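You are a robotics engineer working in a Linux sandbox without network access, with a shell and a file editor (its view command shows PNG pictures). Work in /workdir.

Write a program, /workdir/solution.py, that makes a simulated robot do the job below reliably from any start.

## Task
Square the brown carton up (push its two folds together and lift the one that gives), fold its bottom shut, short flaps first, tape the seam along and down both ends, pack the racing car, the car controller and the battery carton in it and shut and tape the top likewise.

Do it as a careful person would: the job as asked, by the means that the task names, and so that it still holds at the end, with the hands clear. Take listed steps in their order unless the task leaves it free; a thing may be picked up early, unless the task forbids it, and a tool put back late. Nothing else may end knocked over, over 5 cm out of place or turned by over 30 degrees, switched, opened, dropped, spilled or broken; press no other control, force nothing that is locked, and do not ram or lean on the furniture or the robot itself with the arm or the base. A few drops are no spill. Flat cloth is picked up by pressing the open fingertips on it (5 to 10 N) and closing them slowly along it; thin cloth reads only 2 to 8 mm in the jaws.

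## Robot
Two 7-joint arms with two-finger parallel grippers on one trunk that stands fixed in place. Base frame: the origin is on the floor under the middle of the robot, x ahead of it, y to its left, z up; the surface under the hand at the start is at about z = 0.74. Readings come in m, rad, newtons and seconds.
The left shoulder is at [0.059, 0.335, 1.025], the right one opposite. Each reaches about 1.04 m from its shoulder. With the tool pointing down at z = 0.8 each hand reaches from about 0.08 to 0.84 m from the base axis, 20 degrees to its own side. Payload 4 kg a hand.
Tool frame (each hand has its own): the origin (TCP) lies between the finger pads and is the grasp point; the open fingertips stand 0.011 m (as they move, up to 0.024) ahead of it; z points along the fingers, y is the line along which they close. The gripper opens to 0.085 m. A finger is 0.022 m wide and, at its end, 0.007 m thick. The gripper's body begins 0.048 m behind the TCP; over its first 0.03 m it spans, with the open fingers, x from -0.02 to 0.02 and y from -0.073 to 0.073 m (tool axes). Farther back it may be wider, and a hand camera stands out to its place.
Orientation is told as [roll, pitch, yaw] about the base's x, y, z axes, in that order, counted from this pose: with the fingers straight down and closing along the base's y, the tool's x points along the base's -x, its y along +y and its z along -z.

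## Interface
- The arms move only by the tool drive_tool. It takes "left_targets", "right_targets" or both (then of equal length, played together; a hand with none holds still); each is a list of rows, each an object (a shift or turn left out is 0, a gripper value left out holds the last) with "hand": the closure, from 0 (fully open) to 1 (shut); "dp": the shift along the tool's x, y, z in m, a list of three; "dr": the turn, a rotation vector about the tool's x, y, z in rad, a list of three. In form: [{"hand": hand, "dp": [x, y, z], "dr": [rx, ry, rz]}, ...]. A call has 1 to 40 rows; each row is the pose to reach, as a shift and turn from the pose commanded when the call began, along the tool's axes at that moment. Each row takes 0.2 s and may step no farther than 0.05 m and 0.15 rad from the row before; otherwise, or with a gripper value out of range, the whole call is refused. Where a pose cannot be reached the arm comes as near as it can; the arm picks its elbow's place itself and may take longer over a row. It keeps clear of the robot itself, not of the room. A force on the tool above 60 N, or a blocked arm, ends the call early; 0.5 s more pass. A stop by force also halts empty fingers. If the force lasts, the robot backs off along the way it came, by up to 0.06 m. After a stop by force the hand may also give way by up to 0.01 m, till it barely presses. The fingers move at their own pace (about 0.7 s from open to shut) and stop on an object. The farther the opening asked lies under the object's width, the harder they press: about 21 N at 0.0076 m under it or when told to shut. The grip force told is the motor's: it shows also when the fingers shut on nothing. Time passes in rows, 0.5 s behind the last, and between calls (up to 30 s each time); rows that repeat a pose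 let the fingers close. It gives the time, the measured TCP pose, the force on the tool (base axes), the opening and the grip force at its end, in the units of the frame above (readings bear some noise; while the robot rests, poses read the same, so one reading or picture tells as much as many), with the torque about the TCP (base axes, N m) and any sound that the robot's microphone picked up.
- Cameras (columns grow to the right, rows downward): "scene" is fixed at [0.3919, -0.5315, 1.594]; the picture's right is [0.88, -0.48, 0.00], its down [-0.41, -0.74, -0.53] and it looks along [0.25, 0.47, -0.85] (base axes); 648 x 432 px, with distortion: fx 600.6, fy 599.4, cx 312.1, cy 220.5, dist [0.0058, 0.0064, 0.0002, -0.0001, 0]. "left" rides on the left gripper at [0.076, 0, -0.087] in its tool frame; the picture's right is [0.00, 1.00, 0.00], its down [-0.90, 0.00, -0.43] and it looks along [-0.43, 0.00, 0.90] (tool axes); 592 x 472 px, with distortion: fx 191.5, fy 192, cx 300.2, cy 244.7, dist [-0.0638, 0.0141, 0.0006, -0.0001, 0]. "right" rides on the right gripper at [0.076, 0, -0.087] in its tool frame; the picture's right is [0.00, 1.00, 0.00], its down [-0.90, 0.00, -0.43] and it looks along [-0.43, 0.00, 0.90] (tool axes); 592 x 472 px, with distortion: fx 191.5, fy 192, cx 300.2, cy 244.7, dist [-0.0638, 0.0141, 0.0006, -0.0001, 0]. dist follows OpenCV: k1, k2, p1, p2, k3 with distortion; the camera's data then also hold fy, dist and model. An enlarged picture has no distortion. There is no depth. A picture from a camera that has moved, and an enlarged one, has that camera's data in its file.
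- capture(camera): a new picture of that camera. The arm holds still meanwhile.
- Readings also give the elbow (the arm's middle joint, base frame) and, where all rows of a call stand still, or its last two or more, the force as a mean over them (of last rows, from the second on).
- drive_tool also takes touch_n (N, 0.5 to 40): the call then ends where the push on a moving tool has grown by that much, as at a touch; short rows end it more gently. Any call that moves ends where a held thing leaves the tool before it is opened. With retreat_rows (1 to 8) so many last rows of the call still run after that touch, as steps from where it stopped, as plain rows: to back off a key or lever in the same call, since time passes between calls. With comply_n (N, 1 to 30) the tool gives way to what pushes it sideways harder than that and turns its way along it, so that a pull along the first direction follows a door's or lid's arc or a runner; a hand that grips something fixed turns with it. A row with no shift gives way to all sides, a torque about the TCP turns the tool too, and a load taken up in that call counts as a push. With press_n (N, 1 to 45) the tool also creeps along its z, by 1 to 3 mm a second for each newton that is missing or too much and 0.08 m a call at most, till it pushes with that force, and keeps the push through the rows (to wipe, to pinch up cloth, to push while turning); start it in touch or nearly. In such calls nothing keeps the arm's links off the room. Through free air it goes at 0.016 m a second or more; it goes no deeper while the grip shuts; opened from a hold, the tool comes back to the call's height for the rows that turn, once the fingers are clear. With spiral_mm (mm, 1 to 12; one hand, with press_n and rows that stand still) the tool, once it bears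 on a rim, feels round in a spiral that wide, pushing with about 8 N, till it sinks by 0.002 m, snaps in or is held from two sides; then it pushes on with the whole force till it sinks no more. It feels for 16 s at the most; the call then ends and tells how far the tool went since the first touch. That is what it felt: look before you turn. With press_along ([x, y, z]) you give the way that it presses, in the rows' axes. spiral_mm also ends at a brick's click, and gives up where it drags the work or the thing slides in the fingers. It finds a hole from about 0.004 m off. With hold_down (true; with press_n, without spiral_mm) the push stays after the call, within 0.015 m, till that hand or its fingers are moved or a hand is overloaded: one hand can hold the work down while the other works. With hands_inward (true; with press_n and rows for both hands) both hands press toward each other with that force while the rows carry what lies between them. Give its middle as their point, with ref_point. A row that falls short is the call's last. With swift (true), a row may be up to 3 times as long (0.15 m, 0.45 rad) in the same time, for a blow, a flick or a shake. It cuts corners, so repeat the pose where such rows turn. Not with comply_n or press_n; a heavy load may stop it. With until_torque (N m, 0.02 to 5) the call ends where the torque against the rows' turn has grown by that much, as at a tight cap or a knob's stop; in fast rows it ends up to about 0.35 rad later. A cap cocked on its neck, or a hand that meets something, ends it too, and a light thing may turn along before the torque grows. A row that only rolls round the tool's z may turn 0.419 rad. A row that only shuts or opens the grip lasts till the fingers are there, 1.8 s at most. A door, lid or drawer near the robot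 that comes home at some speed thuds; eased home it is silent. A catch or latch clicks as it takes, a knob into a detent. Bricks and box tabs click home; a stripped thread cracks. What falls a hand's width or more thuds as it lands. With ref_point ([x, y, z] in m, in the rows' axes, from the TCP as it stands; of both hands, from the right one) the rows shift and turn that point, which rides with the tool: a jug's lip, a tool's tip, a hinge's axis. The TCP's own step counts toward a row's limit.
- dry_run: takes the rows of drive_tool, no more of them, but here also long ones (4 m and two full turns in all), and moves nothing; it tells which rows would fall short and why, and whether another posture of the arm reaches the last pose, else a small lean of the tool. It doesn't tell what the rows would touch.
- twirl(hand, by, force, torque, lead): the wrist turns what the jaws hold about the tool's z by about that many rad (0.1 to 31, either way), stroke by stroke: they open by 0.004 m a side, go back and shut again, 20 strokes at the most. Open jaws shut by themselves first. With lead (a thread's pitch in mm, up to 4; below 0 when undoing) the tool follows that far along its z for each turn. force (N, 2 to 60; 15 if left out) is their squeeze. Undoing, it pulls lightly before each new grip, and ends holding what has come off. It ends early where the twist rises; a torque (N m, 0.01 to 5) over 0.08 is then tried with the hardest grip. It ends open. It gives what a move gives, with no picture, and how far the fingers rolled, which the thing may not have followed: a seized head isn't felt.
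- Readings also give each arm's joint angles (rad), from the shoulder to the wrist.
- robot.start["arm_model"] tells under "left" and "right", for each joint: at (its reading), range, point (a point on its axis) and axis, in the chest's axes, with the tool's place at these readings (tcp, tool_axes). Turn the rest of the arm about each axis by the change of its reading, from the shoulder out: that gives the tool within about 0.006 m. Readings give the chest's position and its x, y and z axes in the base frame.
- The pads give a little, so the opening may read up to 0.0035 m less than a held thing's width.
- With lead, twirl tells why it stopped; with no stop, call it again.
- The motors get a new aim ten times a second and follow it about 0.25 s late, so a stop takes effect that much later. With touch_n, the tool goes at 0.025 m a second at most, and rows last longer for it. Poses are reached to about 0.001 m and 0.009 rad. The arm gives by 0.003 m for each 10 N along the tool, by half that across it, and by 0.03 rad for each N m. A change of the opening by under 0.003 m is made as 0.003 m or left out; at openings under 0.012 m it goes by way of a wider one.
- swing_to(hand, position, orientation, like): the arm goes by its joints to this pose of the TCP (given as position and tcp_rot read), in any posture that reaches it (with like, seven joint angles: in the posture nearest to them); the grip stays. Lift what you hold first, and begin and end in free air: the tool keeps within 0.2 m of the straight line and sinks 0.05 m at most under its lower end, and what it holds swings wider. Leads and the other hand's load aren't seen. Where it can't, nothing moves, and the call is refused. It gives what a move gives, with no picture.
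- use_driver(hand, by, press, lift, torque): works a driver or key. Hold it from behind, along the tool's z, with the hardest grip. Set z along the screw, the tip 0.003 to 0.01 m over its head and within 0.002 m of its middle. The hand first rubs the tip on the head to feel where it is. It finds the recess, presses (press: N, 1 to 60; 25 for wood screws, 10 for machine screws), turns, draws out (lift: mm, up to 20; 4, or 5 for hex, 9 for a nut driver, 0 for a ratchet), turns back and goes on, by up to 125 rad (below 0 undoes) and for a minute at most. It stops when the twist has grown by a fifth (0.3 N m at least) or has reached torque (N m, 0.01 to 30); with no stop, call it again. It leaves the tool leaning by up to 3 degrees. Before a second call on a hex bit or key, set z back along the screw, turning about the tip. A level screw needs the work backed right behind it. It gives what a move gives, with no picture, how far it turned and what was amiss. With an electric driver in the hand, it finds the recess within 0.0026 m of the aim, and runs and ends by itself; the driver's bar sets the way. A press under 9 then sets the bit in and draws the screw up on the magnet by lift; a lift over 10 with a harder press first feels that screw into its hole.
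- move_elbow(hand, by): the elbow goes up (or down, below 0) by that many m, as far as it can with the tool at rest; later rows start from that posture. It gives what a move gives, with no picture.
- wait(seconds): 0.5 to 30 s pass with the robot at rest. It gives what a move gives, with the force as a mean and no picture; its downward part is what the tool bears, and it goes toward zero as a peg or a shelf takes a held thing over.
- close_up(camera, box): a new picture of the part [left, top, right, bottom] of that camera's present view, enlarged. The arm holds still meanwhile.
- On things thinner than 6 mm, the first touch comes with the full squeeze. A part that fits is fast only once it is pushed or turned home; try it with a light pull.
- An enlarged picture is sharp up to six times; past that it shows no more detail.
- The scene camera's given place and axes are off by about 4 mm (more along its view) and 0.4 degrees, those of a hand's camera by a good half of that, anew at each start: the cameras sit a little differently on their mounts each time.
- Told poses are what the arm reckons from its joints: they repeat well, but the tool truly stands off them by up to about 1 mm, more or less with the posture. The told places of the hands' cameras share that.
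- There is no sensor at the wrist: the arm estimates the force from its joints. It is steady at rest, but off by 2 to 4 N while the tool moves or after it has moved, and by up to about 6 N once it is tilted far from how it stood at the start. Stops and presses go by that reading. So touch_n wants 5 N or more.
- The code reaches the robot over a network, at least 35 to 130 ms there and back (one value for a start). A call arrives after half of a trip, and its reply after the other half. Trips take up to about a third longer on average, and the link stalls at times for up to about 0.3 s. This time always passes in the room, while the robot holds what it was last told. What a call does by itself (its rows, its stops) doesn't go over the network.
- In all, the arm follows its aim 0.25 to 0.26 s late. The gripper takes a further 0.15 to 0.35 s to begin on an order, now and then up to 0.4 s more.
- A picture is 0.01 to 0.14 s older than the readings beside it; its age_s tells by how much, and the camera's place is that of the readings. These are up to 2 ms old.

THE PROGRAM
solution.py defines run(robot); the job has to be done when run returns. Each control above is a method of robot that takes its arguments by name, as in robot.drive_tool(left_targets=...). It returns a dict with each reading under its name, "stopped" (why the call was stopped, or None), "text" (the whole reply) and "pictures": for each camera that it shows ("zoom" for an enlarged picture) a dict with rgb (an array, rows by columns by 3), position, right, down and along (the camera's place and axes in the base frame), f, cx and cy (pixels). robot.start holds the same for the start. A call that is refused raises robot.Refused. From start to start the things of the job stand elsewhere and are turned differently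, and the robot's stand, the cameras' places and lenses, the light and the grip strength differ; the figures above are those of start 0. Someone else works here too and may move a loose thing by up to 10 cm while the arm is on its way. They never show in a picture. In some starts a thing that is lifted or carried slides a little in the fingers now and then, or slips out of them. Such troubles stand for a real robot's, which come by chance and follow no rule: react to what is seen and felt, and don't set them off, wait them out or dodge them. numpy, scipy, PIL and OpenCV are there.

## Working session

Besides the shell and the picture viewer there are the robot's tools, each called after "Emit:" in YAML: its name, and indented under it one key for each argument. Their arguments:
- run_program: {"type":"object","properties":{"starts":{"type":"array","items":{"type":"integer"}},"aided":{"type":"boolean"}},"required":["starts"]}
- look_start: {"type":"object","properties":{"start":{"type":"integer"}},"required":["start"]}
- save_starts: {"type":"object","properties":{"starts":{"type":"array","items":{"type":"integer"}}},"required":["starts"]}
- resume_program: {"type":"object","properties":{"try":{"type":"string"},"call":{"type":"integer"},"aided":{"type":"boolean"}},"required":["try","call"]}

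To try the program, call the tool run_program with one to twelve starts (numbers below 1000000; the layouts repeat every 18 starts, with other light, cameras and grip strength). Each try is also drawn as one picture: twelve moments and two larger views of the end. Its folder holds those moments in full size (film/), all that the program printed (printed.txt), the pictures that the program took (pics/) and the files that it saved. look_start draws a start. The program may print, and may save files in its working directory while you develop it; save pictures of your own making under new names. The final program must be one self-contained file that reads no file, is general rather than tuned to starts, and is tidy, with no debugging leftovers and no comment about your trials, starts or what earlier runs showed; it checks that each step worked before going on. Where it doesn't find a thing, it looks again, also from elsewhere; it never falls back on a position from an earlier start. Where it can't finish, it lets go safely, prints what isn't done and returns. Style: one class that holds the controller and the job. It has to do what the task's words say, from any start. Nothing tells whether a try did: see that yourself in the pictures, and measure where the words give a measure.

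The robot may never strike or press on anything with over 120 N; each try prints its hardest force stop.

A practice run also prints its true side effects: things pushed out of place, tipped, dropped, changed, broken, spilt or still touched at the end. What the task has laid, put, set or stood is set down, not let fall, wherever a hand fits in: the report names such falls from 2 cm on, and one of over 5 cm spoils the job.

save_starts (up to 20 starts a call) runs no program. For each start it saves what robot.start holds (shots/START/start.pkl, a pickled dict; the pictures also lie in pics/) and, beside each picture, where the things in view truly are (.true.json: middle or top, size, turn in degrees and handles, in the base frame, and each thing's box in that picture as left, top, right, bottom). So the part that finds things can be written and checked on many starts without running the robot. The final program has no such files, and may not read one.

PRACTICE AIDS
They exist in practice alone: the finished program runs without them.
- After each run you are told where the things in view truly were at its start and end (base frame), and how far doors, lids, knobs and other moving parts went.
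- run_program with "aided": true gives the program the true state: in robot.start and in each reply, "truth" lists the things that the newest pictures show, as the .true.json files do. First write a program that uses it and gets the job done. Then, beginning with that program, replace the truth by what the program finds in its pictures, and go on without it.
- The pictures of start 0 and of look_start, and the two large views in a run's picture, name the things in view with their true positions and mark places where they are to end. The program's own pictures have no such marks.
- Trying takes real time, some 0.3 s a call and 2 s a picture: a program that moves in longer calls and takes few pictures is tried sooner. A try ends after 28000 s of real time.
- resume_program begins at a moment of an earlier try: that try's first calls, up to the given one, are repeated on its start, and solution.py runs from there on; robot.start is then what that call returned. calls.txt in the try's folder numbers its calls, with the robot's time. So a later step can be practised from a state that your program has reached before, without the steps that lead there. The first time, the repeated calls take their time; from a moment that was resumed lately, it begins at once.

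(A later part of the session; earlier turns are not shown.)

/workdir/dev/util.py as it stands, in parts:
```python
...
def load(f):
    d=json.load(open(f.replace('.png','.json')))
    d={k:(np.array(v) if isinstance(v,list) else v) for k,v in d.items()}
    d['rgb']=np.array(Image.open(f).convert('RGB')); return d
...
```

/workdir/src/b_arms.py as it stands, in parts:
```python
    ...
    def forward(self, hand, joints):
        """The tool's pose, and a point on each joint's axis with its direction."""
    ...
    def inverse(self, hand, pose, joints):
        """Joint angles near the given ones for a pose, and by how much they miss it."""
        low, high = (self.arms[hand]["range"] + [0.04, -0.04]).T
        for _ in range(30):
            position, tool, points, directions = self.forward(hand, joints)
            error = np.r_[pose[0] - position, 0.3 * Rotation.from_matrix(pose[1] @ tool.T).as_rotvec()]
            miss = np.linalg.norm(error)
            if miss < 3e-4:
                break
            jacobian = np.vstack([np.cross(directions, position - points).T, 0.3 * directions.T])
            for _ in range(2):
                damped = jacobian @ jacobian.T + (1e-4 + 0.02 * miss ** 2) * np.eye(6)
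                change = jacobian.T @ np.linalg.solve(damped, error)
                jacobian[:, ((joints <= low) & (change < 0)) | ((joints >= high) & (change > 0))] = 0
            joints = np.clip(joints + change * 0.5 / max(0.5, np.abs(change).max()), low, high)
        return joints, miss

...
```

```bash
cd /workdir; cat src/f_goods.py src/g_job.py src/dev.py src/fake.py src/mk.sh; cat dev/last.sh dev/lay.py dev/mont.py; cat dev/util.py
```

```text
    # ------------------------------------------------------------------ the goods

    def grasps(self, name, place, across_length=False, offset=0.0):
        """Grasps on a thing, the upright ones first, each with the width between the pads."""
        size = GOODS[name]["size"]
        ways = [(0, size[1]), (90, size[0])] if size[0] < 0.07 else [(0, size[1])]
        for tilt in (0, 10, 18, 26, 34, 42):
            for turn, width in ways[across_length:]:
                for flip in (0, 180):
                    along = heading(place[2] + turn + flip)
                    for side in (1, -1) if tilt else (1,):
                        tool = leaning(side * along, tilt, along)
                        low = np.array([place[0], place[1], TABLE + GOODS[name]["tips"]]) - offset * along
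                        centre = low + (FINGER[0] * sin(tilt) + tip_length(width) * cos(tilt)) * Z
                        yield (centre + side * 0.008 * sin(tilt) * along, tool), width

    def take(self, pose, width):
        self.reach(shifted(pose, 0.08 * Z), jaws={"left": min(width + 0.028, JAWS)})
        self.go(shifted(pose, 0.045 * Z))
        self.go(pose, step=0.012)
        self.grip("left", 0)
        self.note("took")
        self.lift("left", 0.1, carrying=True)

    def set_down(self, pose, width):
        self.go(shifted(pose, 0.02 * Z), step=0.03, carrying=True)
        self.go(shifted(pose, 0.0005 * Z), step=0.006)
        self.note("set")
        self.grip("left", width + 0.008)

    def park(self, name, spot):
        place = self.find_good(name)
        for pose, width in self.grasps(name, place):
            if self.wrist_distance("left", shifted(pose, 0.1 * Z)) > REACH + 0.015 or pose[1][2, 0] < -0.35:
                continue
            cost, _, joints = self.route("left", shifted(pose, 0.1 * Z))
            if cost > 0.3:
                continue
            ends = []
            for to in (0, 180):
                turn = spin(Z, to - place[2])
                end = np.array([*spot, 0]) + turn @ (pose[0] - [*place[:2], 0]), turn @ pose[1]
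                above = shifted(end, 0.1 * Z)
                price, _, last = self.route("left", above, shifted(pose, 0.1 * Z), joints)
                ends.append((price + 100 * self.shortfall("left", [end], last)[0], to, end))
            price, to, end = min(ends, key=lambda entry: entry[0])
            if price < 0.3:
                break
        else:
            raise RuntimeError("the " + name + " is out of reach")
        self.take(pose, width)
        self.reach(shifted(end, 0.1 * Z), carrying=True)
        self.set_down(end, width + 0.01)
        self.lift("left", 0.12)
        self.goods[name] = (*spot, to)

    def pack(self, name, place):
        middle, s, l = self.frame(place, TABLE + 2 * BOARD)
        slot = GOODS[name]["slot"]
        short = GOODS[name]["size"][0] < 0.07
        offset = 0 if short else 0.022 - slot[1]
        at = self.find_good(name)
        options = [grasp for grasp in self.grasps(name, at, short, offset) if grasp[0][1][2, 2] < -0.999]
        pose, width = min(options, key=lambda grasp: self.route("left", shifted(grasp[0], 0.1 * Z))[0])
        self.take(pose, width)
        end = middle + slot[0] * s + (slot[1] + offset) * l + (pose[0][2] - TABLE) * Z, axes(-Z, s if short else -l)
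        above = shifted(end, (DEEP + FLAP + 0.012) * Z)
        self.go((self.goal["left"][0] * [1, 1, 0] + above[0][2] * Z, pose[1]), carrying=True)
        self.reach(above, carrying=True)
        self.set_down(end, width)
        self.go(above, step=0.03)

    # ------------------------------------------------------------------ the job

    def clear_goods(self):
        self.survey()
        for name, spot in zip(sorted(GOODS, key=lambda name: self.goods[name][0]), PARKING):
            self.park(name, spot)
        self.reach(self.aside("left"))

    def open_carton(self):
        place = self.find_carton("flat", None)
        for _ in range(3):
            if self.near(place, FLAT_PLACE, 0.025, 8, 360):
                break
            self.slide_flat(place)
            place = self.find_carton("flat", FLAT_PLACE)
        self.square_up(place)
        middle, s, _ = self.frame(place, 0)
        self.place = (*(middle + SHORT / 2 * s)[:2], place[2])

    def stand_carton(self):
        self.stand_up(self.find_carton("lying", self.place))
        self.place = (*WORK_PLACE[:2], self.place[2])

    def shut(self, height):
        shape = "standing" if height == ON_FLAPS else "open"
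        place = self.find_carton(shape, self.place)
        for _ in range(3):
            if self.near(place, WORK_PLACE, 0.01, 3):
                break
            self.drag_by_flap(place, height)
            self.reach(self.aside("left"))
            place = self.find_carton(shape, WORK_PLACE)
        self.fold_flaps(place, height)
        self.place = self.find_carton("bottom up" if height == ON_FLAPS else "shut", place)

    def tape(self, height):
        place = self.find_gun()
        self.gun_home = self.gun_home or place
        self.take_gun(place)
        self.tape_seam(self.place, height)
        self.return_gun()
        self.check_tape(height)

    def flip(self):
        self.turn_over(self.find_carton("bottom up", self.place))
        self.place = WORK_PLACE

    def pack_goods(self):
        self.reach(self.aside("left"))
        for name in GOODS:
            self.place = self.find_carton("open", self.place)
            self.reach(right=self.aside("right"))
            self.pack(name, self.place)
            self.reach(self.aside("left"))

    def steps(self):
        return [self.clear_goods, self.open_carton, self.stand_carton, lambda: self.shut(ON_FLAPS), lambda: self.tape(ON_FLAPS),
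                self.flip, self.pack_goods, lambda: self.shut(ON_BOTTOM), lambda: self.tape(ON_BOTTOM),
                lambda: self.reach(self.aside("left"), self.aside("right"))]


import pickle
np.set_printoptions(precision=1, suppress=True, linewidth=170)
class Dev(Packer):
    log=[]; calls=0
    def picture(s,cam):
        r=s.robot.capture(camera=cam); t=r.get('truth') or []; s.T={x['name']:x for x in (t['things'] if isinstance(t,dict) else t)}
        s.all=dict(getattr(s,'all',{}),**s.T); pic=r['pictures'][cam]
        s.log.append(dict(cam=cam,pic=pic,truth=s.T,t=r['t'],tag=getattr(s,'tag',''),pose={h:s.pose(h) for h in HANDS},w={h:s.opening(h) for h in HANDS})); return pic
    def note(s,tag):
        print('  ',tag,'t%.0f'%s.state['t'],'L',s.force('left'),'R',s.force('right'),'w %.1f %.1f'%(s.opening('left')*1e3,s.opening('right')*1e3),' '.join(x[7:] for x in s.sounds[getattr(s,'ns',0):])); s.ns=len(s.sounds)
    def drive(s,rows,jaws,options):
        stop=Packer.drive(s,rows,jaws,options)
        if stop: print('  STOP t%.1f'%s.state['t'],stop[:150 if 'held' not in stop else 45])
        return stop
    def xy(s,n): t=s.all[n]; return (t['centre'][0],t['centre'][1],t['yaw'])
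    def see_all(s,pics):
        s.goods={n:s.xy(n) for n in GOODS}; s.gun_seen=s.xy('red tape gun'); s.carton_seen=s.true_carton('flat',None)
    def see_good(s,n,pic): s.log[-1]['tag']=n; return s.xy(n)
    def see_gun(s,pic): s.log[-1]['tag']='gun'; p=s.xy('red tape gun'); print('gun',p); return p
    def check_gun(s):
        s.picture('right'); s.log[-1]['tag']='inhand'; g=s.T.get('red tape gun'); p,R=s.pose('right')
        c=R.T@(np.array(g['centre'])-p); o,G=s.gun_in_hand
        u=unit(R.T@(np.array(g['centre'])-g['handles'][0])); print('   inhand',(c-o)*1e3,'beta %.1f'%math.degrees(math.atan2(u[2],u[0])))
    def true_carton(s,shape,guess):
        T=s.all; t=T['brown carton back wall']; A=np.array
        if shape=='flat':
            ax=t['axis']; d=unit([ax[1],-ax[0],0]); c=A(t['pivot'])+0.205*d; return (c[0],c[1],bearing(d))
        a=unit(t['axis']); P=A(t['pivot']); v=A(t['centre'])-P
        d=Rotation.from_rotvec(a*0.00175/0.12).as_matrix()@unit(v-a*(v@a)); th=180-t['now']
        u=-cos(th)*d+sin(th)*np.cross(d,a); C=P+0.12*d-0.085*u; s.th=th; s.cz=C[2]
        return (C[0],C[1],guess[2]+wrap(bearing(d)-guess[2],180))
    def see_carton(s,shape,guess,pics):
        for k in range(len(pics)): s.log[-1-k]['tag']=shape
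        p=s.true_carton(shape,guess)
        print(shape,'t%.0f'%s.state['t'],'%.4f %.4f %.1f'%p,'wall %.0f z %.4f'%(s.th,s.cz) if shape!='flat' else '',' '.join('%s%s=%.0f'%(n.split()[2][0],n.split()[3][0],t['now']) for n,t in sorted(s.all.items()) if 'flap' in n and abs(t['now'])>1.5))
        return p
def run(robot):
    s=Dev(robot)
    try:
        for k,v in SET.items(): setattr(s,k,v)
        for i,f in list(enumerate(s.steps()))[FIRST:LAST]:
            print('step',i,'t%.1f'%s.state['t']); f()
    except RuntimeError as e:
        import traceback; print('FAIL',e,[(f.name,f.lineno) for f in traceback.extract_tb(e.__traceback__)][2:-1],s.joints('left'),s.joints('right')); s.picture('scene')
    finally:
        for e in s.log: e['pic']=dict(e['pic'],rgb=cv2.imencode('.png',e['pic']['rgb'])[1])
        pickle.dump(s.log,open('log.pkl','wb'))
"""kinematic stand-in: python3 src/fake.py start [first last]"""
import sys,pickle,glob,json
sys.path.insert(0,'/workdir/dev')
exec(''.join(open(f).read() for f in sorted(glob.glob('/workdir/src/[a-g]_*.py'))))
from lay import things
np.set_printoptions(precision=2,suppress=True,linewidth=170)
def segdist(a,b,c,d):
    t=np.linspace(0,1,9)[:,None]; return np.linalg.norm((a+t*(b-a))[:,None]-(c+t*(d-c))[None],axis=2).min()
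class Fake(Packer):
    def __init__(s,i):
        class R: start=pickle.load(open('/workdir/shots/%d/start.pkl'%i,'rb'))
        Packer.__init__(s,R); s.state=dict(s.state); s.T=things(i); s.t=0; s.seen=set()
    def drive(s,rows,jaws,options):
        import traceback; where=[(f.name,f.lineno) for f in traceback.extract_stack() if f.name not in('drive','move','go','reach','travel','lift','<module>','<lambda>','grip')][-1]
        s.t+=0.2*len(rows)+0.65
        for r in rows:
            P={}
            for h in HANDS:
                q,m=s.inverse(h,r[h],s.joints(h)); s.state[h+'_joint angles']=q; p,R,pts,_=s.forward(h,q); P[h]=[pts[1],pts[3],pts[5],p-0.09*R[:,2]]
                wd=s.wrist_distance(h,r[h])
                if (m>0.002 or wd>0.725 or wd<0.255 or abs(q[6])>2.95 or abs(q[5])>1.98) and (where,h) not in s.seen: s.seen.add((where,h)); print('  !',where,h,'miss %.3f wrist %.3f'%(m,wd),q)
            d=min(segdist(*P['left'][i:i+2],*P['right'][j:j+2]) for i in range(3) for j in range(3))
            if d<0.125 and (where,0) not in s.seen: s.seen.add((where,0)); print('  close',where,'%.3f'%d)
        s.aim=rows[-1]; s.state['text']=''
    def picture(s,c): return None
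    def note(s,t): pass
    def check_gun(s): pass
    def xy(s,n): t=s.T[n]; return (t['centre'][0],t['centre'][1],t['yaw'])
    def see_all(s,p):
        s.goods={n:s.xy(n) for n in GOODS}; s.gun_seen=s.xy('red tape gun') if 'red tape gun' in s.T else (0.6,-0.56,20)
        t=s.T['brown carton back wall']; ax=t['axis']; d=unit([ax[1],-ax[0],0]); c=np.array(t['pivot'])+0.205*d; s.carton_seen=(c[0],c[1],bearing(d))
    def see_good(s,n,p): return s.goods[n]
    def see_gun(s,p): return s.gun_seen
    def see_carton(s,sh,g,p): return tuple(g)
if __name__=='__main__':
    last=int(sys.argv[2]) if len(sys.argv)>2 else 99
    for i in map(int,sys.argv[1].split(',')):
        s=Fake(i); print('start',i)
        for k,f in enumerate(s.steps()[:last]):
            try: f()
            except RuntimeError as e: print('FAIL',e); break
            if last>3: print('step',k,'done t%.0f'%s.t)
#!/bin/bash
# mk.sh FIRST LAST 'SET dict'  -> dev build
cd /workdir; cat src/[a-g]_*.py src/dev.py > solution.py; echo "FIRST,LAST,SET=${1:-0},${2:-99},${3:-dict()}" >> solution.py
#!/bin/bash
# montage of last n pics of newest run
cd /workdir; D=$(ls -d runs/* | tail -n 1); python3 dev/mont.py tmp/m.png ${2:-3} ${3:-1} $(ls $D/pics/*.png | tail -n $1); tail -n 1 $D/calls.txt; date
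import sys,json,glob,pickle; sys.path.insert(0,'/workdir/dev')
from base import *
def things(i):
    T={}
    for f in sorted(glob.glob('/workdir/shots/%d/pics/*.true.json'%i)):
        t=json.load(open(f))
        for x in (t['things'] if isinstance(t,dict) else t): T[x['name']]=x
    return T
if __name__=='__main__':
    S=400; W,H=440,330; img=np.full((H*5,W*4,3),255,np.uint8)
    for i in range(18):
        T=things(i); ox,oy=(i%4)*W,(i//4)*H
        px=lambda p:(int(ox+(0.4-p[1])*S),int(oy+(1.02-p[0])*S))
        def rect(c,a,L,w,col,th=1):
            d=dirn(a); n=np.cross(Z,d); c=A(c[0],c[1],0)
            cv2.polylines(img,[np.array([px(c+sx*L/2*d+sy*w/2*n) for sx,sy in((1,1),(1,-1),(-1,-1),(-1,1))])],True,col,th)
        cv2.rectangle(img,(ox,oy),(ox+W,oy+H),(0,0,0))
        for g in (0.3,0.5,0.7,0.9): cv2.line(img,px((g,.4)),px((g,-.7)),(225,225,225))
        for g in (0.2,0,-.2,-.4,-.6): cv2.line(img,px((.2,g)),px((1.02,g)),(225,225,225))
        rect((0.48,-0.16),math.radians(17),0.247,0.177,(200,200,0))
        s=''
        try:
            c,a=flat_pose(T); rect(c,a,0.41,0.27,(30,90,160),2); cv2.circle(img,px(c-0.205*dirn(a)),5,(0,0,255),-1); s='c(%.2f,%.2f) d%.0f'%(c[0],c[1],math.degrees(a))
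        except Exception as e: print(i,e)
        for n,col in (('racing car',(0,160,0)),('car controller',(90,90,90)),('battery carton',(0,190,230)),('red tape gun',(0,0,220)),('spoiler',(200,0,200)),('lamp bar',(200,0,200)),('carton leaflet',(0,0,0))):
            if n in T: rect(T[n]['centre'],math.radians(T[n]['yaw']),T[n]['size'][0],T[n]['size'][1],col,2)
        cv2.putText(img,'%d %s'%(i,s),(ox+5,oy+18),0,0.55,(0,0,0),1)
        print(i,s,*['%s(%.2f,%.2f,%d)'%(n[:5],*T[n]['centre'][:2],T[n]['yaw']) for n in ('racing car','car controller','battery carton','red tape gun','spoiler') if n in T])
    cv2.imwrite('/workdir/tmp/lay.png',img)
import sys
from PIL import Image, ImageDraw
# usage: mont.py out cols scale files...
out,cols,sc=sys.argv[1],int(sys.argv[2]),float(sys.argv[3]); fs=sys.argv[4:]
ims=[Image.open(f).convert('RGB') for f in fs]
ims=[i.resize((int(i.width*sc),int(i.height*sc)),Image.LANCZOS) for i in ims]
w=max(i.width for i in ims);h=max(i.height for i in ims)
W=Image.new('RGB',(w*min(cols,len(ims)),h*((len(ims)+cols-1)//cols)))
for k,(i,f) in enumerate(zip(ims,fs)):
    ImageDraw.Draw(i).text((3,3),f.split('/')[-1][:-4],fill=(255,255,0)); W.paste(i,((k%cols)*w,(k//cols)*h))
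W.save(out)
import json,sys,numpy as np,cv2,math,glob
sys.path.insert(0,'/workdir/dev')
from base import *
from PIL import Image
def load(f):
    d=json.load(open(f.replace('.png','.json')))
    d={k:(np.array(v) if isinstance(v,list) else v) for k,v in d.items()}
    d['rgb']=np.array(Image.open(f).convert('RGB')); return d
def rays(pic,uv):
    uv=np.atleast_2d(np.asarray(uv,float))
    K=np.array([[pic['f'],0,pic['cx']],[0,pic.get('fy') or pic['f'],pic['cy']],[0,0,1]])
    n=cv2.undistortPoints(uv.reshape(-1,1,2),K,np.array(pic['dist'],float) if pic.get('dist') is not None else None).reshape(-1,2)
    return n[:,:1]*pic['right']+n[:,1:]*pic['down']+pic['along']
def onz(pic,uv,z):
    d=rays(pic,uv); return pic['position']+d*((z-pic['position'][2])/d[:,2:])
def tri(obs):
    M=np.zeros((3,3));b=np.zeros(3)
    for pic,uv in obs:
        d=unit(rays(pic,uv)[0]); P=np.eye(3)-np.outer(d,d); M+=P; b+=P@pic['position']
    return np.linalg.solve(M,b)
def ortho(pic,o,ex,ey,nx,ny,res):
    i,j=np.meshgrid(np.arange(nx),np.arange(ny))
    P=o+i.reshape(-1,1)*res*ex+j.reshape(-1,1)*res*ey
    uv=project(pic,P).astype(np.float32).reshape(ny,nx,2)
    return cv2.remap(pic['rgb'],uv[...,0],uv[...,1],cv2.INTER_LINEAR)
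```

```bash
cd /workdir; python3 - <<'E'
import re
s=open('src/a_head.py').read()
old='''                change = jacobian.T @ np.linalg.solve(damped, error)
'''
new='''                change = pull + jacobian.T @ np.linalg.solve(damped, error - jacobian @ pull)
'''
assert old in s
s=s.replace(old,new)
old='''        for _ in range(30):
            position, tool, points, directions = self.forward(hand, joints)
'''
new='''        for count in range(30):
            position, tool, points, directions = self.forward(hand, joints)
            pull = 0.3 * (count < 2) * np.eye(7)[2] * (self.arms[hand]["at"] - joints)   # keeps the elbow up
'''
assert old in s
s=s.replace(old,new)
open('src/a_head.py','w').write(s)
s=open('src/fake.py').read()
s=s.replace("where=[(f.name,f.lineno) for f in traceback.extract_stack() if f.name not in('drive','move','go','reach','travel','lift','<module>','<lambda>','grip')][-1]","where=([0]+[(f.name,f.lineno) for f in traceback.extract_stack() if f.name not in('drive','move','go','reach','travel','lift','<module>','<lambda>','grip')])[-1]")
open('src/fake.py','w').write(s)
E
python3 src/fake.py 13; python3 -c "
import pickle;s=pickle.load(open('shots/13/start.pkl','rb'));print(s['arm_model']['left']['range']);print(s['arm_model']['left']['at'],s['arm_model']['right']['at'])"; head -c 1500 runs/041_start13/calls.txt
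```

```text
start 13
step 0 done t83
step 1 done t131
step 2 done t151
  ! ('shut', 735) left miss 0.000 wrist 0.491 [-0.45  1.08 -2.12  1.69 -2.18 -1.99  2.16]
  ! ('find_carton', 350) left miss 0.000 wrist 0.491 [-0.45  1.08 -2.12  1.69 -2.18 -1.99  2.16]
  close ('fold_flaps', 530) 0.117
  close ('fold_flaps', 531) 0.107
  close ('fold_flaps', 532) 0.116
step 3 done t214
  ! ('tape_seam', 600) right miss 0.000 wrist 0.723 [-0.48  1.28 -0.77  0.36 -0.52  2.   -1.15]
  ! ('tape_seam', 601) right miss 0.000 wrist 0.730 [-0.37  1.39 -1.53  0.24  0.14  1.98 -1.49]
  ! ('check_tape', 355) right miss 0.000 wrist 0.543 [-1.04  1.09 -2.    1.48  1.08  1.99 -0.66]
  ! ('check_tape', 357) right miss 0.000 wrist 0.543 [-1.01  1.09 -1.99  1.48  1.08  1.99 -0.67]
  ! ('check_tape', 357) left miss 0.000 wrist 0.495 [-0.38  1.08 -2.11  1.67 -2.17 -1.98  1.85]
step 4 done t289
  ! ('turn_over', 490) right miss 0.000 wrist 0.633 [-0.75  1.81 -2.38  1.06  0.94  2.    1.16]
step 5 done t314
  ! ('pack_goods', 753) right miss 0.000 wrist 0.646 [-0.76  1.71 -2.31  0.99  0.85  2.    1.18]
  ! ('find_carton', 350) right miss 0.000 wrist 0.638 [-0.78  1.68 -2.28  1.03  0.85  1.98  1.06]
step 6 done t417
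  ! ('fold_flaps', 527) right miss 0.000 wrist 0.398 [-0.57  1.21 -2.33  2.02  1.07  1.99  0.88]
  ! ('fold_flaps', 528) right miss 0.000 wrist 0.297 [-0.34  1.24 -2.43  2.35  1.05  1.98  2.17]
  ! ('fold_flaps', 530) right miss 0.000 wrist 0.267 [-0.31  1.4  -2.29  2.44  1.23  1.99  2.16]
  ! ('fold_flaps', 531) right miss 0.000 wrist 0.310 [-0.32  1.57 -2.1   2.31  1.57  2.    2.43]
  ! ('fold_flaps', 532) right miss 0.000 wrist 0.313 [-0.31  1.52 -2.15  2.3   1.5   2.    2.4 ]
  ! ('fold_flaps', 533) right miss 0.000 wrist 0.367 [-0.44  1.36 -2.41  2.13  1.24  2.    2.62]
  ! ('fold_flaps', 534) right miss 0.200 wrist 0.583 [-0.45  1.87 -2.67  2.02  1.36  2.    3.01]
  close ('fold_flaps', 534) 0.125
  ! ('fold_flaps', 535) right miss 0.174 wrist 0.542 [-0.33  1.94 -2.62  2.08  1.48  2.    3.01]
  close ('fold_flaps', 535) 0.083
  ! ('fold_flaps', 536) right miss 0.175 wrist 0.542 [-0.33  1.95 -2.61  2.08  1.48  2.    3.01]
  close ('fold_flaps', 536) 0.079
  ! ('fold_flaps', 537) right miss 0.175 wrist 0.542 [-0.33  1.95 -2.61  2.08  1.48  2.    3.01]
  close ('fold_flaps', 537) 0.113
  ! ('fold_flaps', 538) right miss 0.175 wrist 0.542 [-0.33  1.95 -2.61  2.08  1.48  2.    3.01]
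  close ('fold_flaps', 538) 0.116
  ! ('fold_flaps', 539) right miss 0.175 wrist 0.542 [-0.33  1.95 -2.61  2.08  1.48  2.    3.01]
  close ('fold_flaps', 539) 0.093
  ! ('fold_flaps', 540) right miss 0.175 wrist 0.542 [-0.33  1.95 -2.61  2.08  1.48  2.    3.01]
  close ('fold_flaps', 540) 0.036
  ! ('fold_flaps', 541) right miss 0.170 wrist 0.544 [-0.32  1.92 -2.64  2.05  1.45  2.    3.01]
  close ('fold_flaps', 541) 0.045
  close ('find_carton', 350) 0.114
step 7 done t466
step 8 done t537
[[-3.05433, 3.05433], [-2.19911, 2.19911], [-3.05433, 3.05433], [0.03491, 2.53073], [-3.05433, 3.05433], [-2.04204, 2.04204], [-3.05433, 3.05433]]
[0.01204, 0.27855, -0.56741, 1.42541, 0.14923, 1.48021, 2.56581] [-0.47421, 0.55327, -1.18682, 1.38998, 0.50999, 1.52838, 2.46528]
1 3.2 s drive_tool
2 4.2 s drive_tool
3 5.6 s drive_tool
4 9.0 s drive_tool
5 10.7 s drive_tool
6 10.8 s capture
7 11.9 s wait
8 13.7 s drive_tool
9 17.9 s drive_tool
10 18.9 s drive_tool
11 19.8 s drive_tool
12 21.9 s drive_tool
13 25.0 s drive_tool
14 25.7 s drive_tool
15 29.5 s drive_tool
16 31.3 s drive_tool
17 33.1 s drive_tool
18 33.1 s capture
19 34.6 s drive_tool
20 36.0 s drive_tool
21 37.3 s drive_tool
22 38.7 s drive_tool
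23 40.1 s drive_tool
24 41.5 s drive_tool
25 45.3 s drive_tool
26 47.5 s drive_tool
27 48.3 s drive_tool
28 49.4 s drive_tool
29 51.5 s drive_tool
30 53.7 s drive_tool
31 55.9 s drive_tool
32 58.4 s drive_tool
33 58.5 s capture
34 60.1 s drive_tool
35 61.7 s drive_tool
36 63.3 s drive_tool
37 64.9 s drive_tool
38 66.4 s drive_tool
39 68.0 s drive_tool
40 69.3 s drive_tool
41 69.4 s capture
42 69.5 s capture
43 70.5 s drive_tool
44 73.9 s drive_tool
45 75.6 s drive_tool
46 77.9 s drive_tool
47 79.5 s drive_tool
48 83.6 s drive_tool
49 85.4 s drive_tool
50 86.7 s drive_tool
51 87.9 s drive_tool
52 89.8 s drive_tool
53 89.9 s capture
54 92.5 s drive_tool
55 93.5 s drive_tool
56 95.7 s drive_tool
57 97.8 s drive_tool
58 100.6 s drive_tool
59 104.4 s drive_tool
60 107.4 s drive_tool
61 111.0 s drive_tool
62 114.5 s drive_tool
63 115.7 s drive_tool
64 115.8 s capture
65 115.9 s capture
66 116.0 s capture
67 119.6 s drive_tool
68 120.6 s drive_tool
69 122.3 s drive_tool
70 127.0 s drive_tool
71 128.8 s drive_tool
72 129.7 s drive_tool
73 129.8 s captureTraceback (most recent call last):
  File "<stdin>", line 7, in <module>
AssertionError
Traceback (most recent call last):
  File "/workdir/src/fake.py", line 40, in <module>
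    try: f()
         ~^^
  File "<string>", line 763, in <lambda>
  File "<string>", line 305, in reach
  File "<string>", line 300, in travel
  File "<string>", line 230, in move
  File "/workdir/src/fake.py", line 14, in drive
    import traceback; where=[(f.name,f.lineno) for f in traceback.extract_stack() if f.name not in('drive','move','go','reach','travel','lift','<module>','<lambda>','grip')][-1]
                            ~~~~~~~~~~~~~~~~~~~~~~~~~~~~~~~~~~~~~~~~~~~~~~~~~~~~~~~~~~~~~~~~~~~~~~~~~~~~~~~~~~~~~~~~~~~~~~~~~~~~~~~~~~~~~~~~~~~~~~~~~~~~~~~~~~~~~~~~~~~~~~~~~^^^^
IndexError: list index out of range
```

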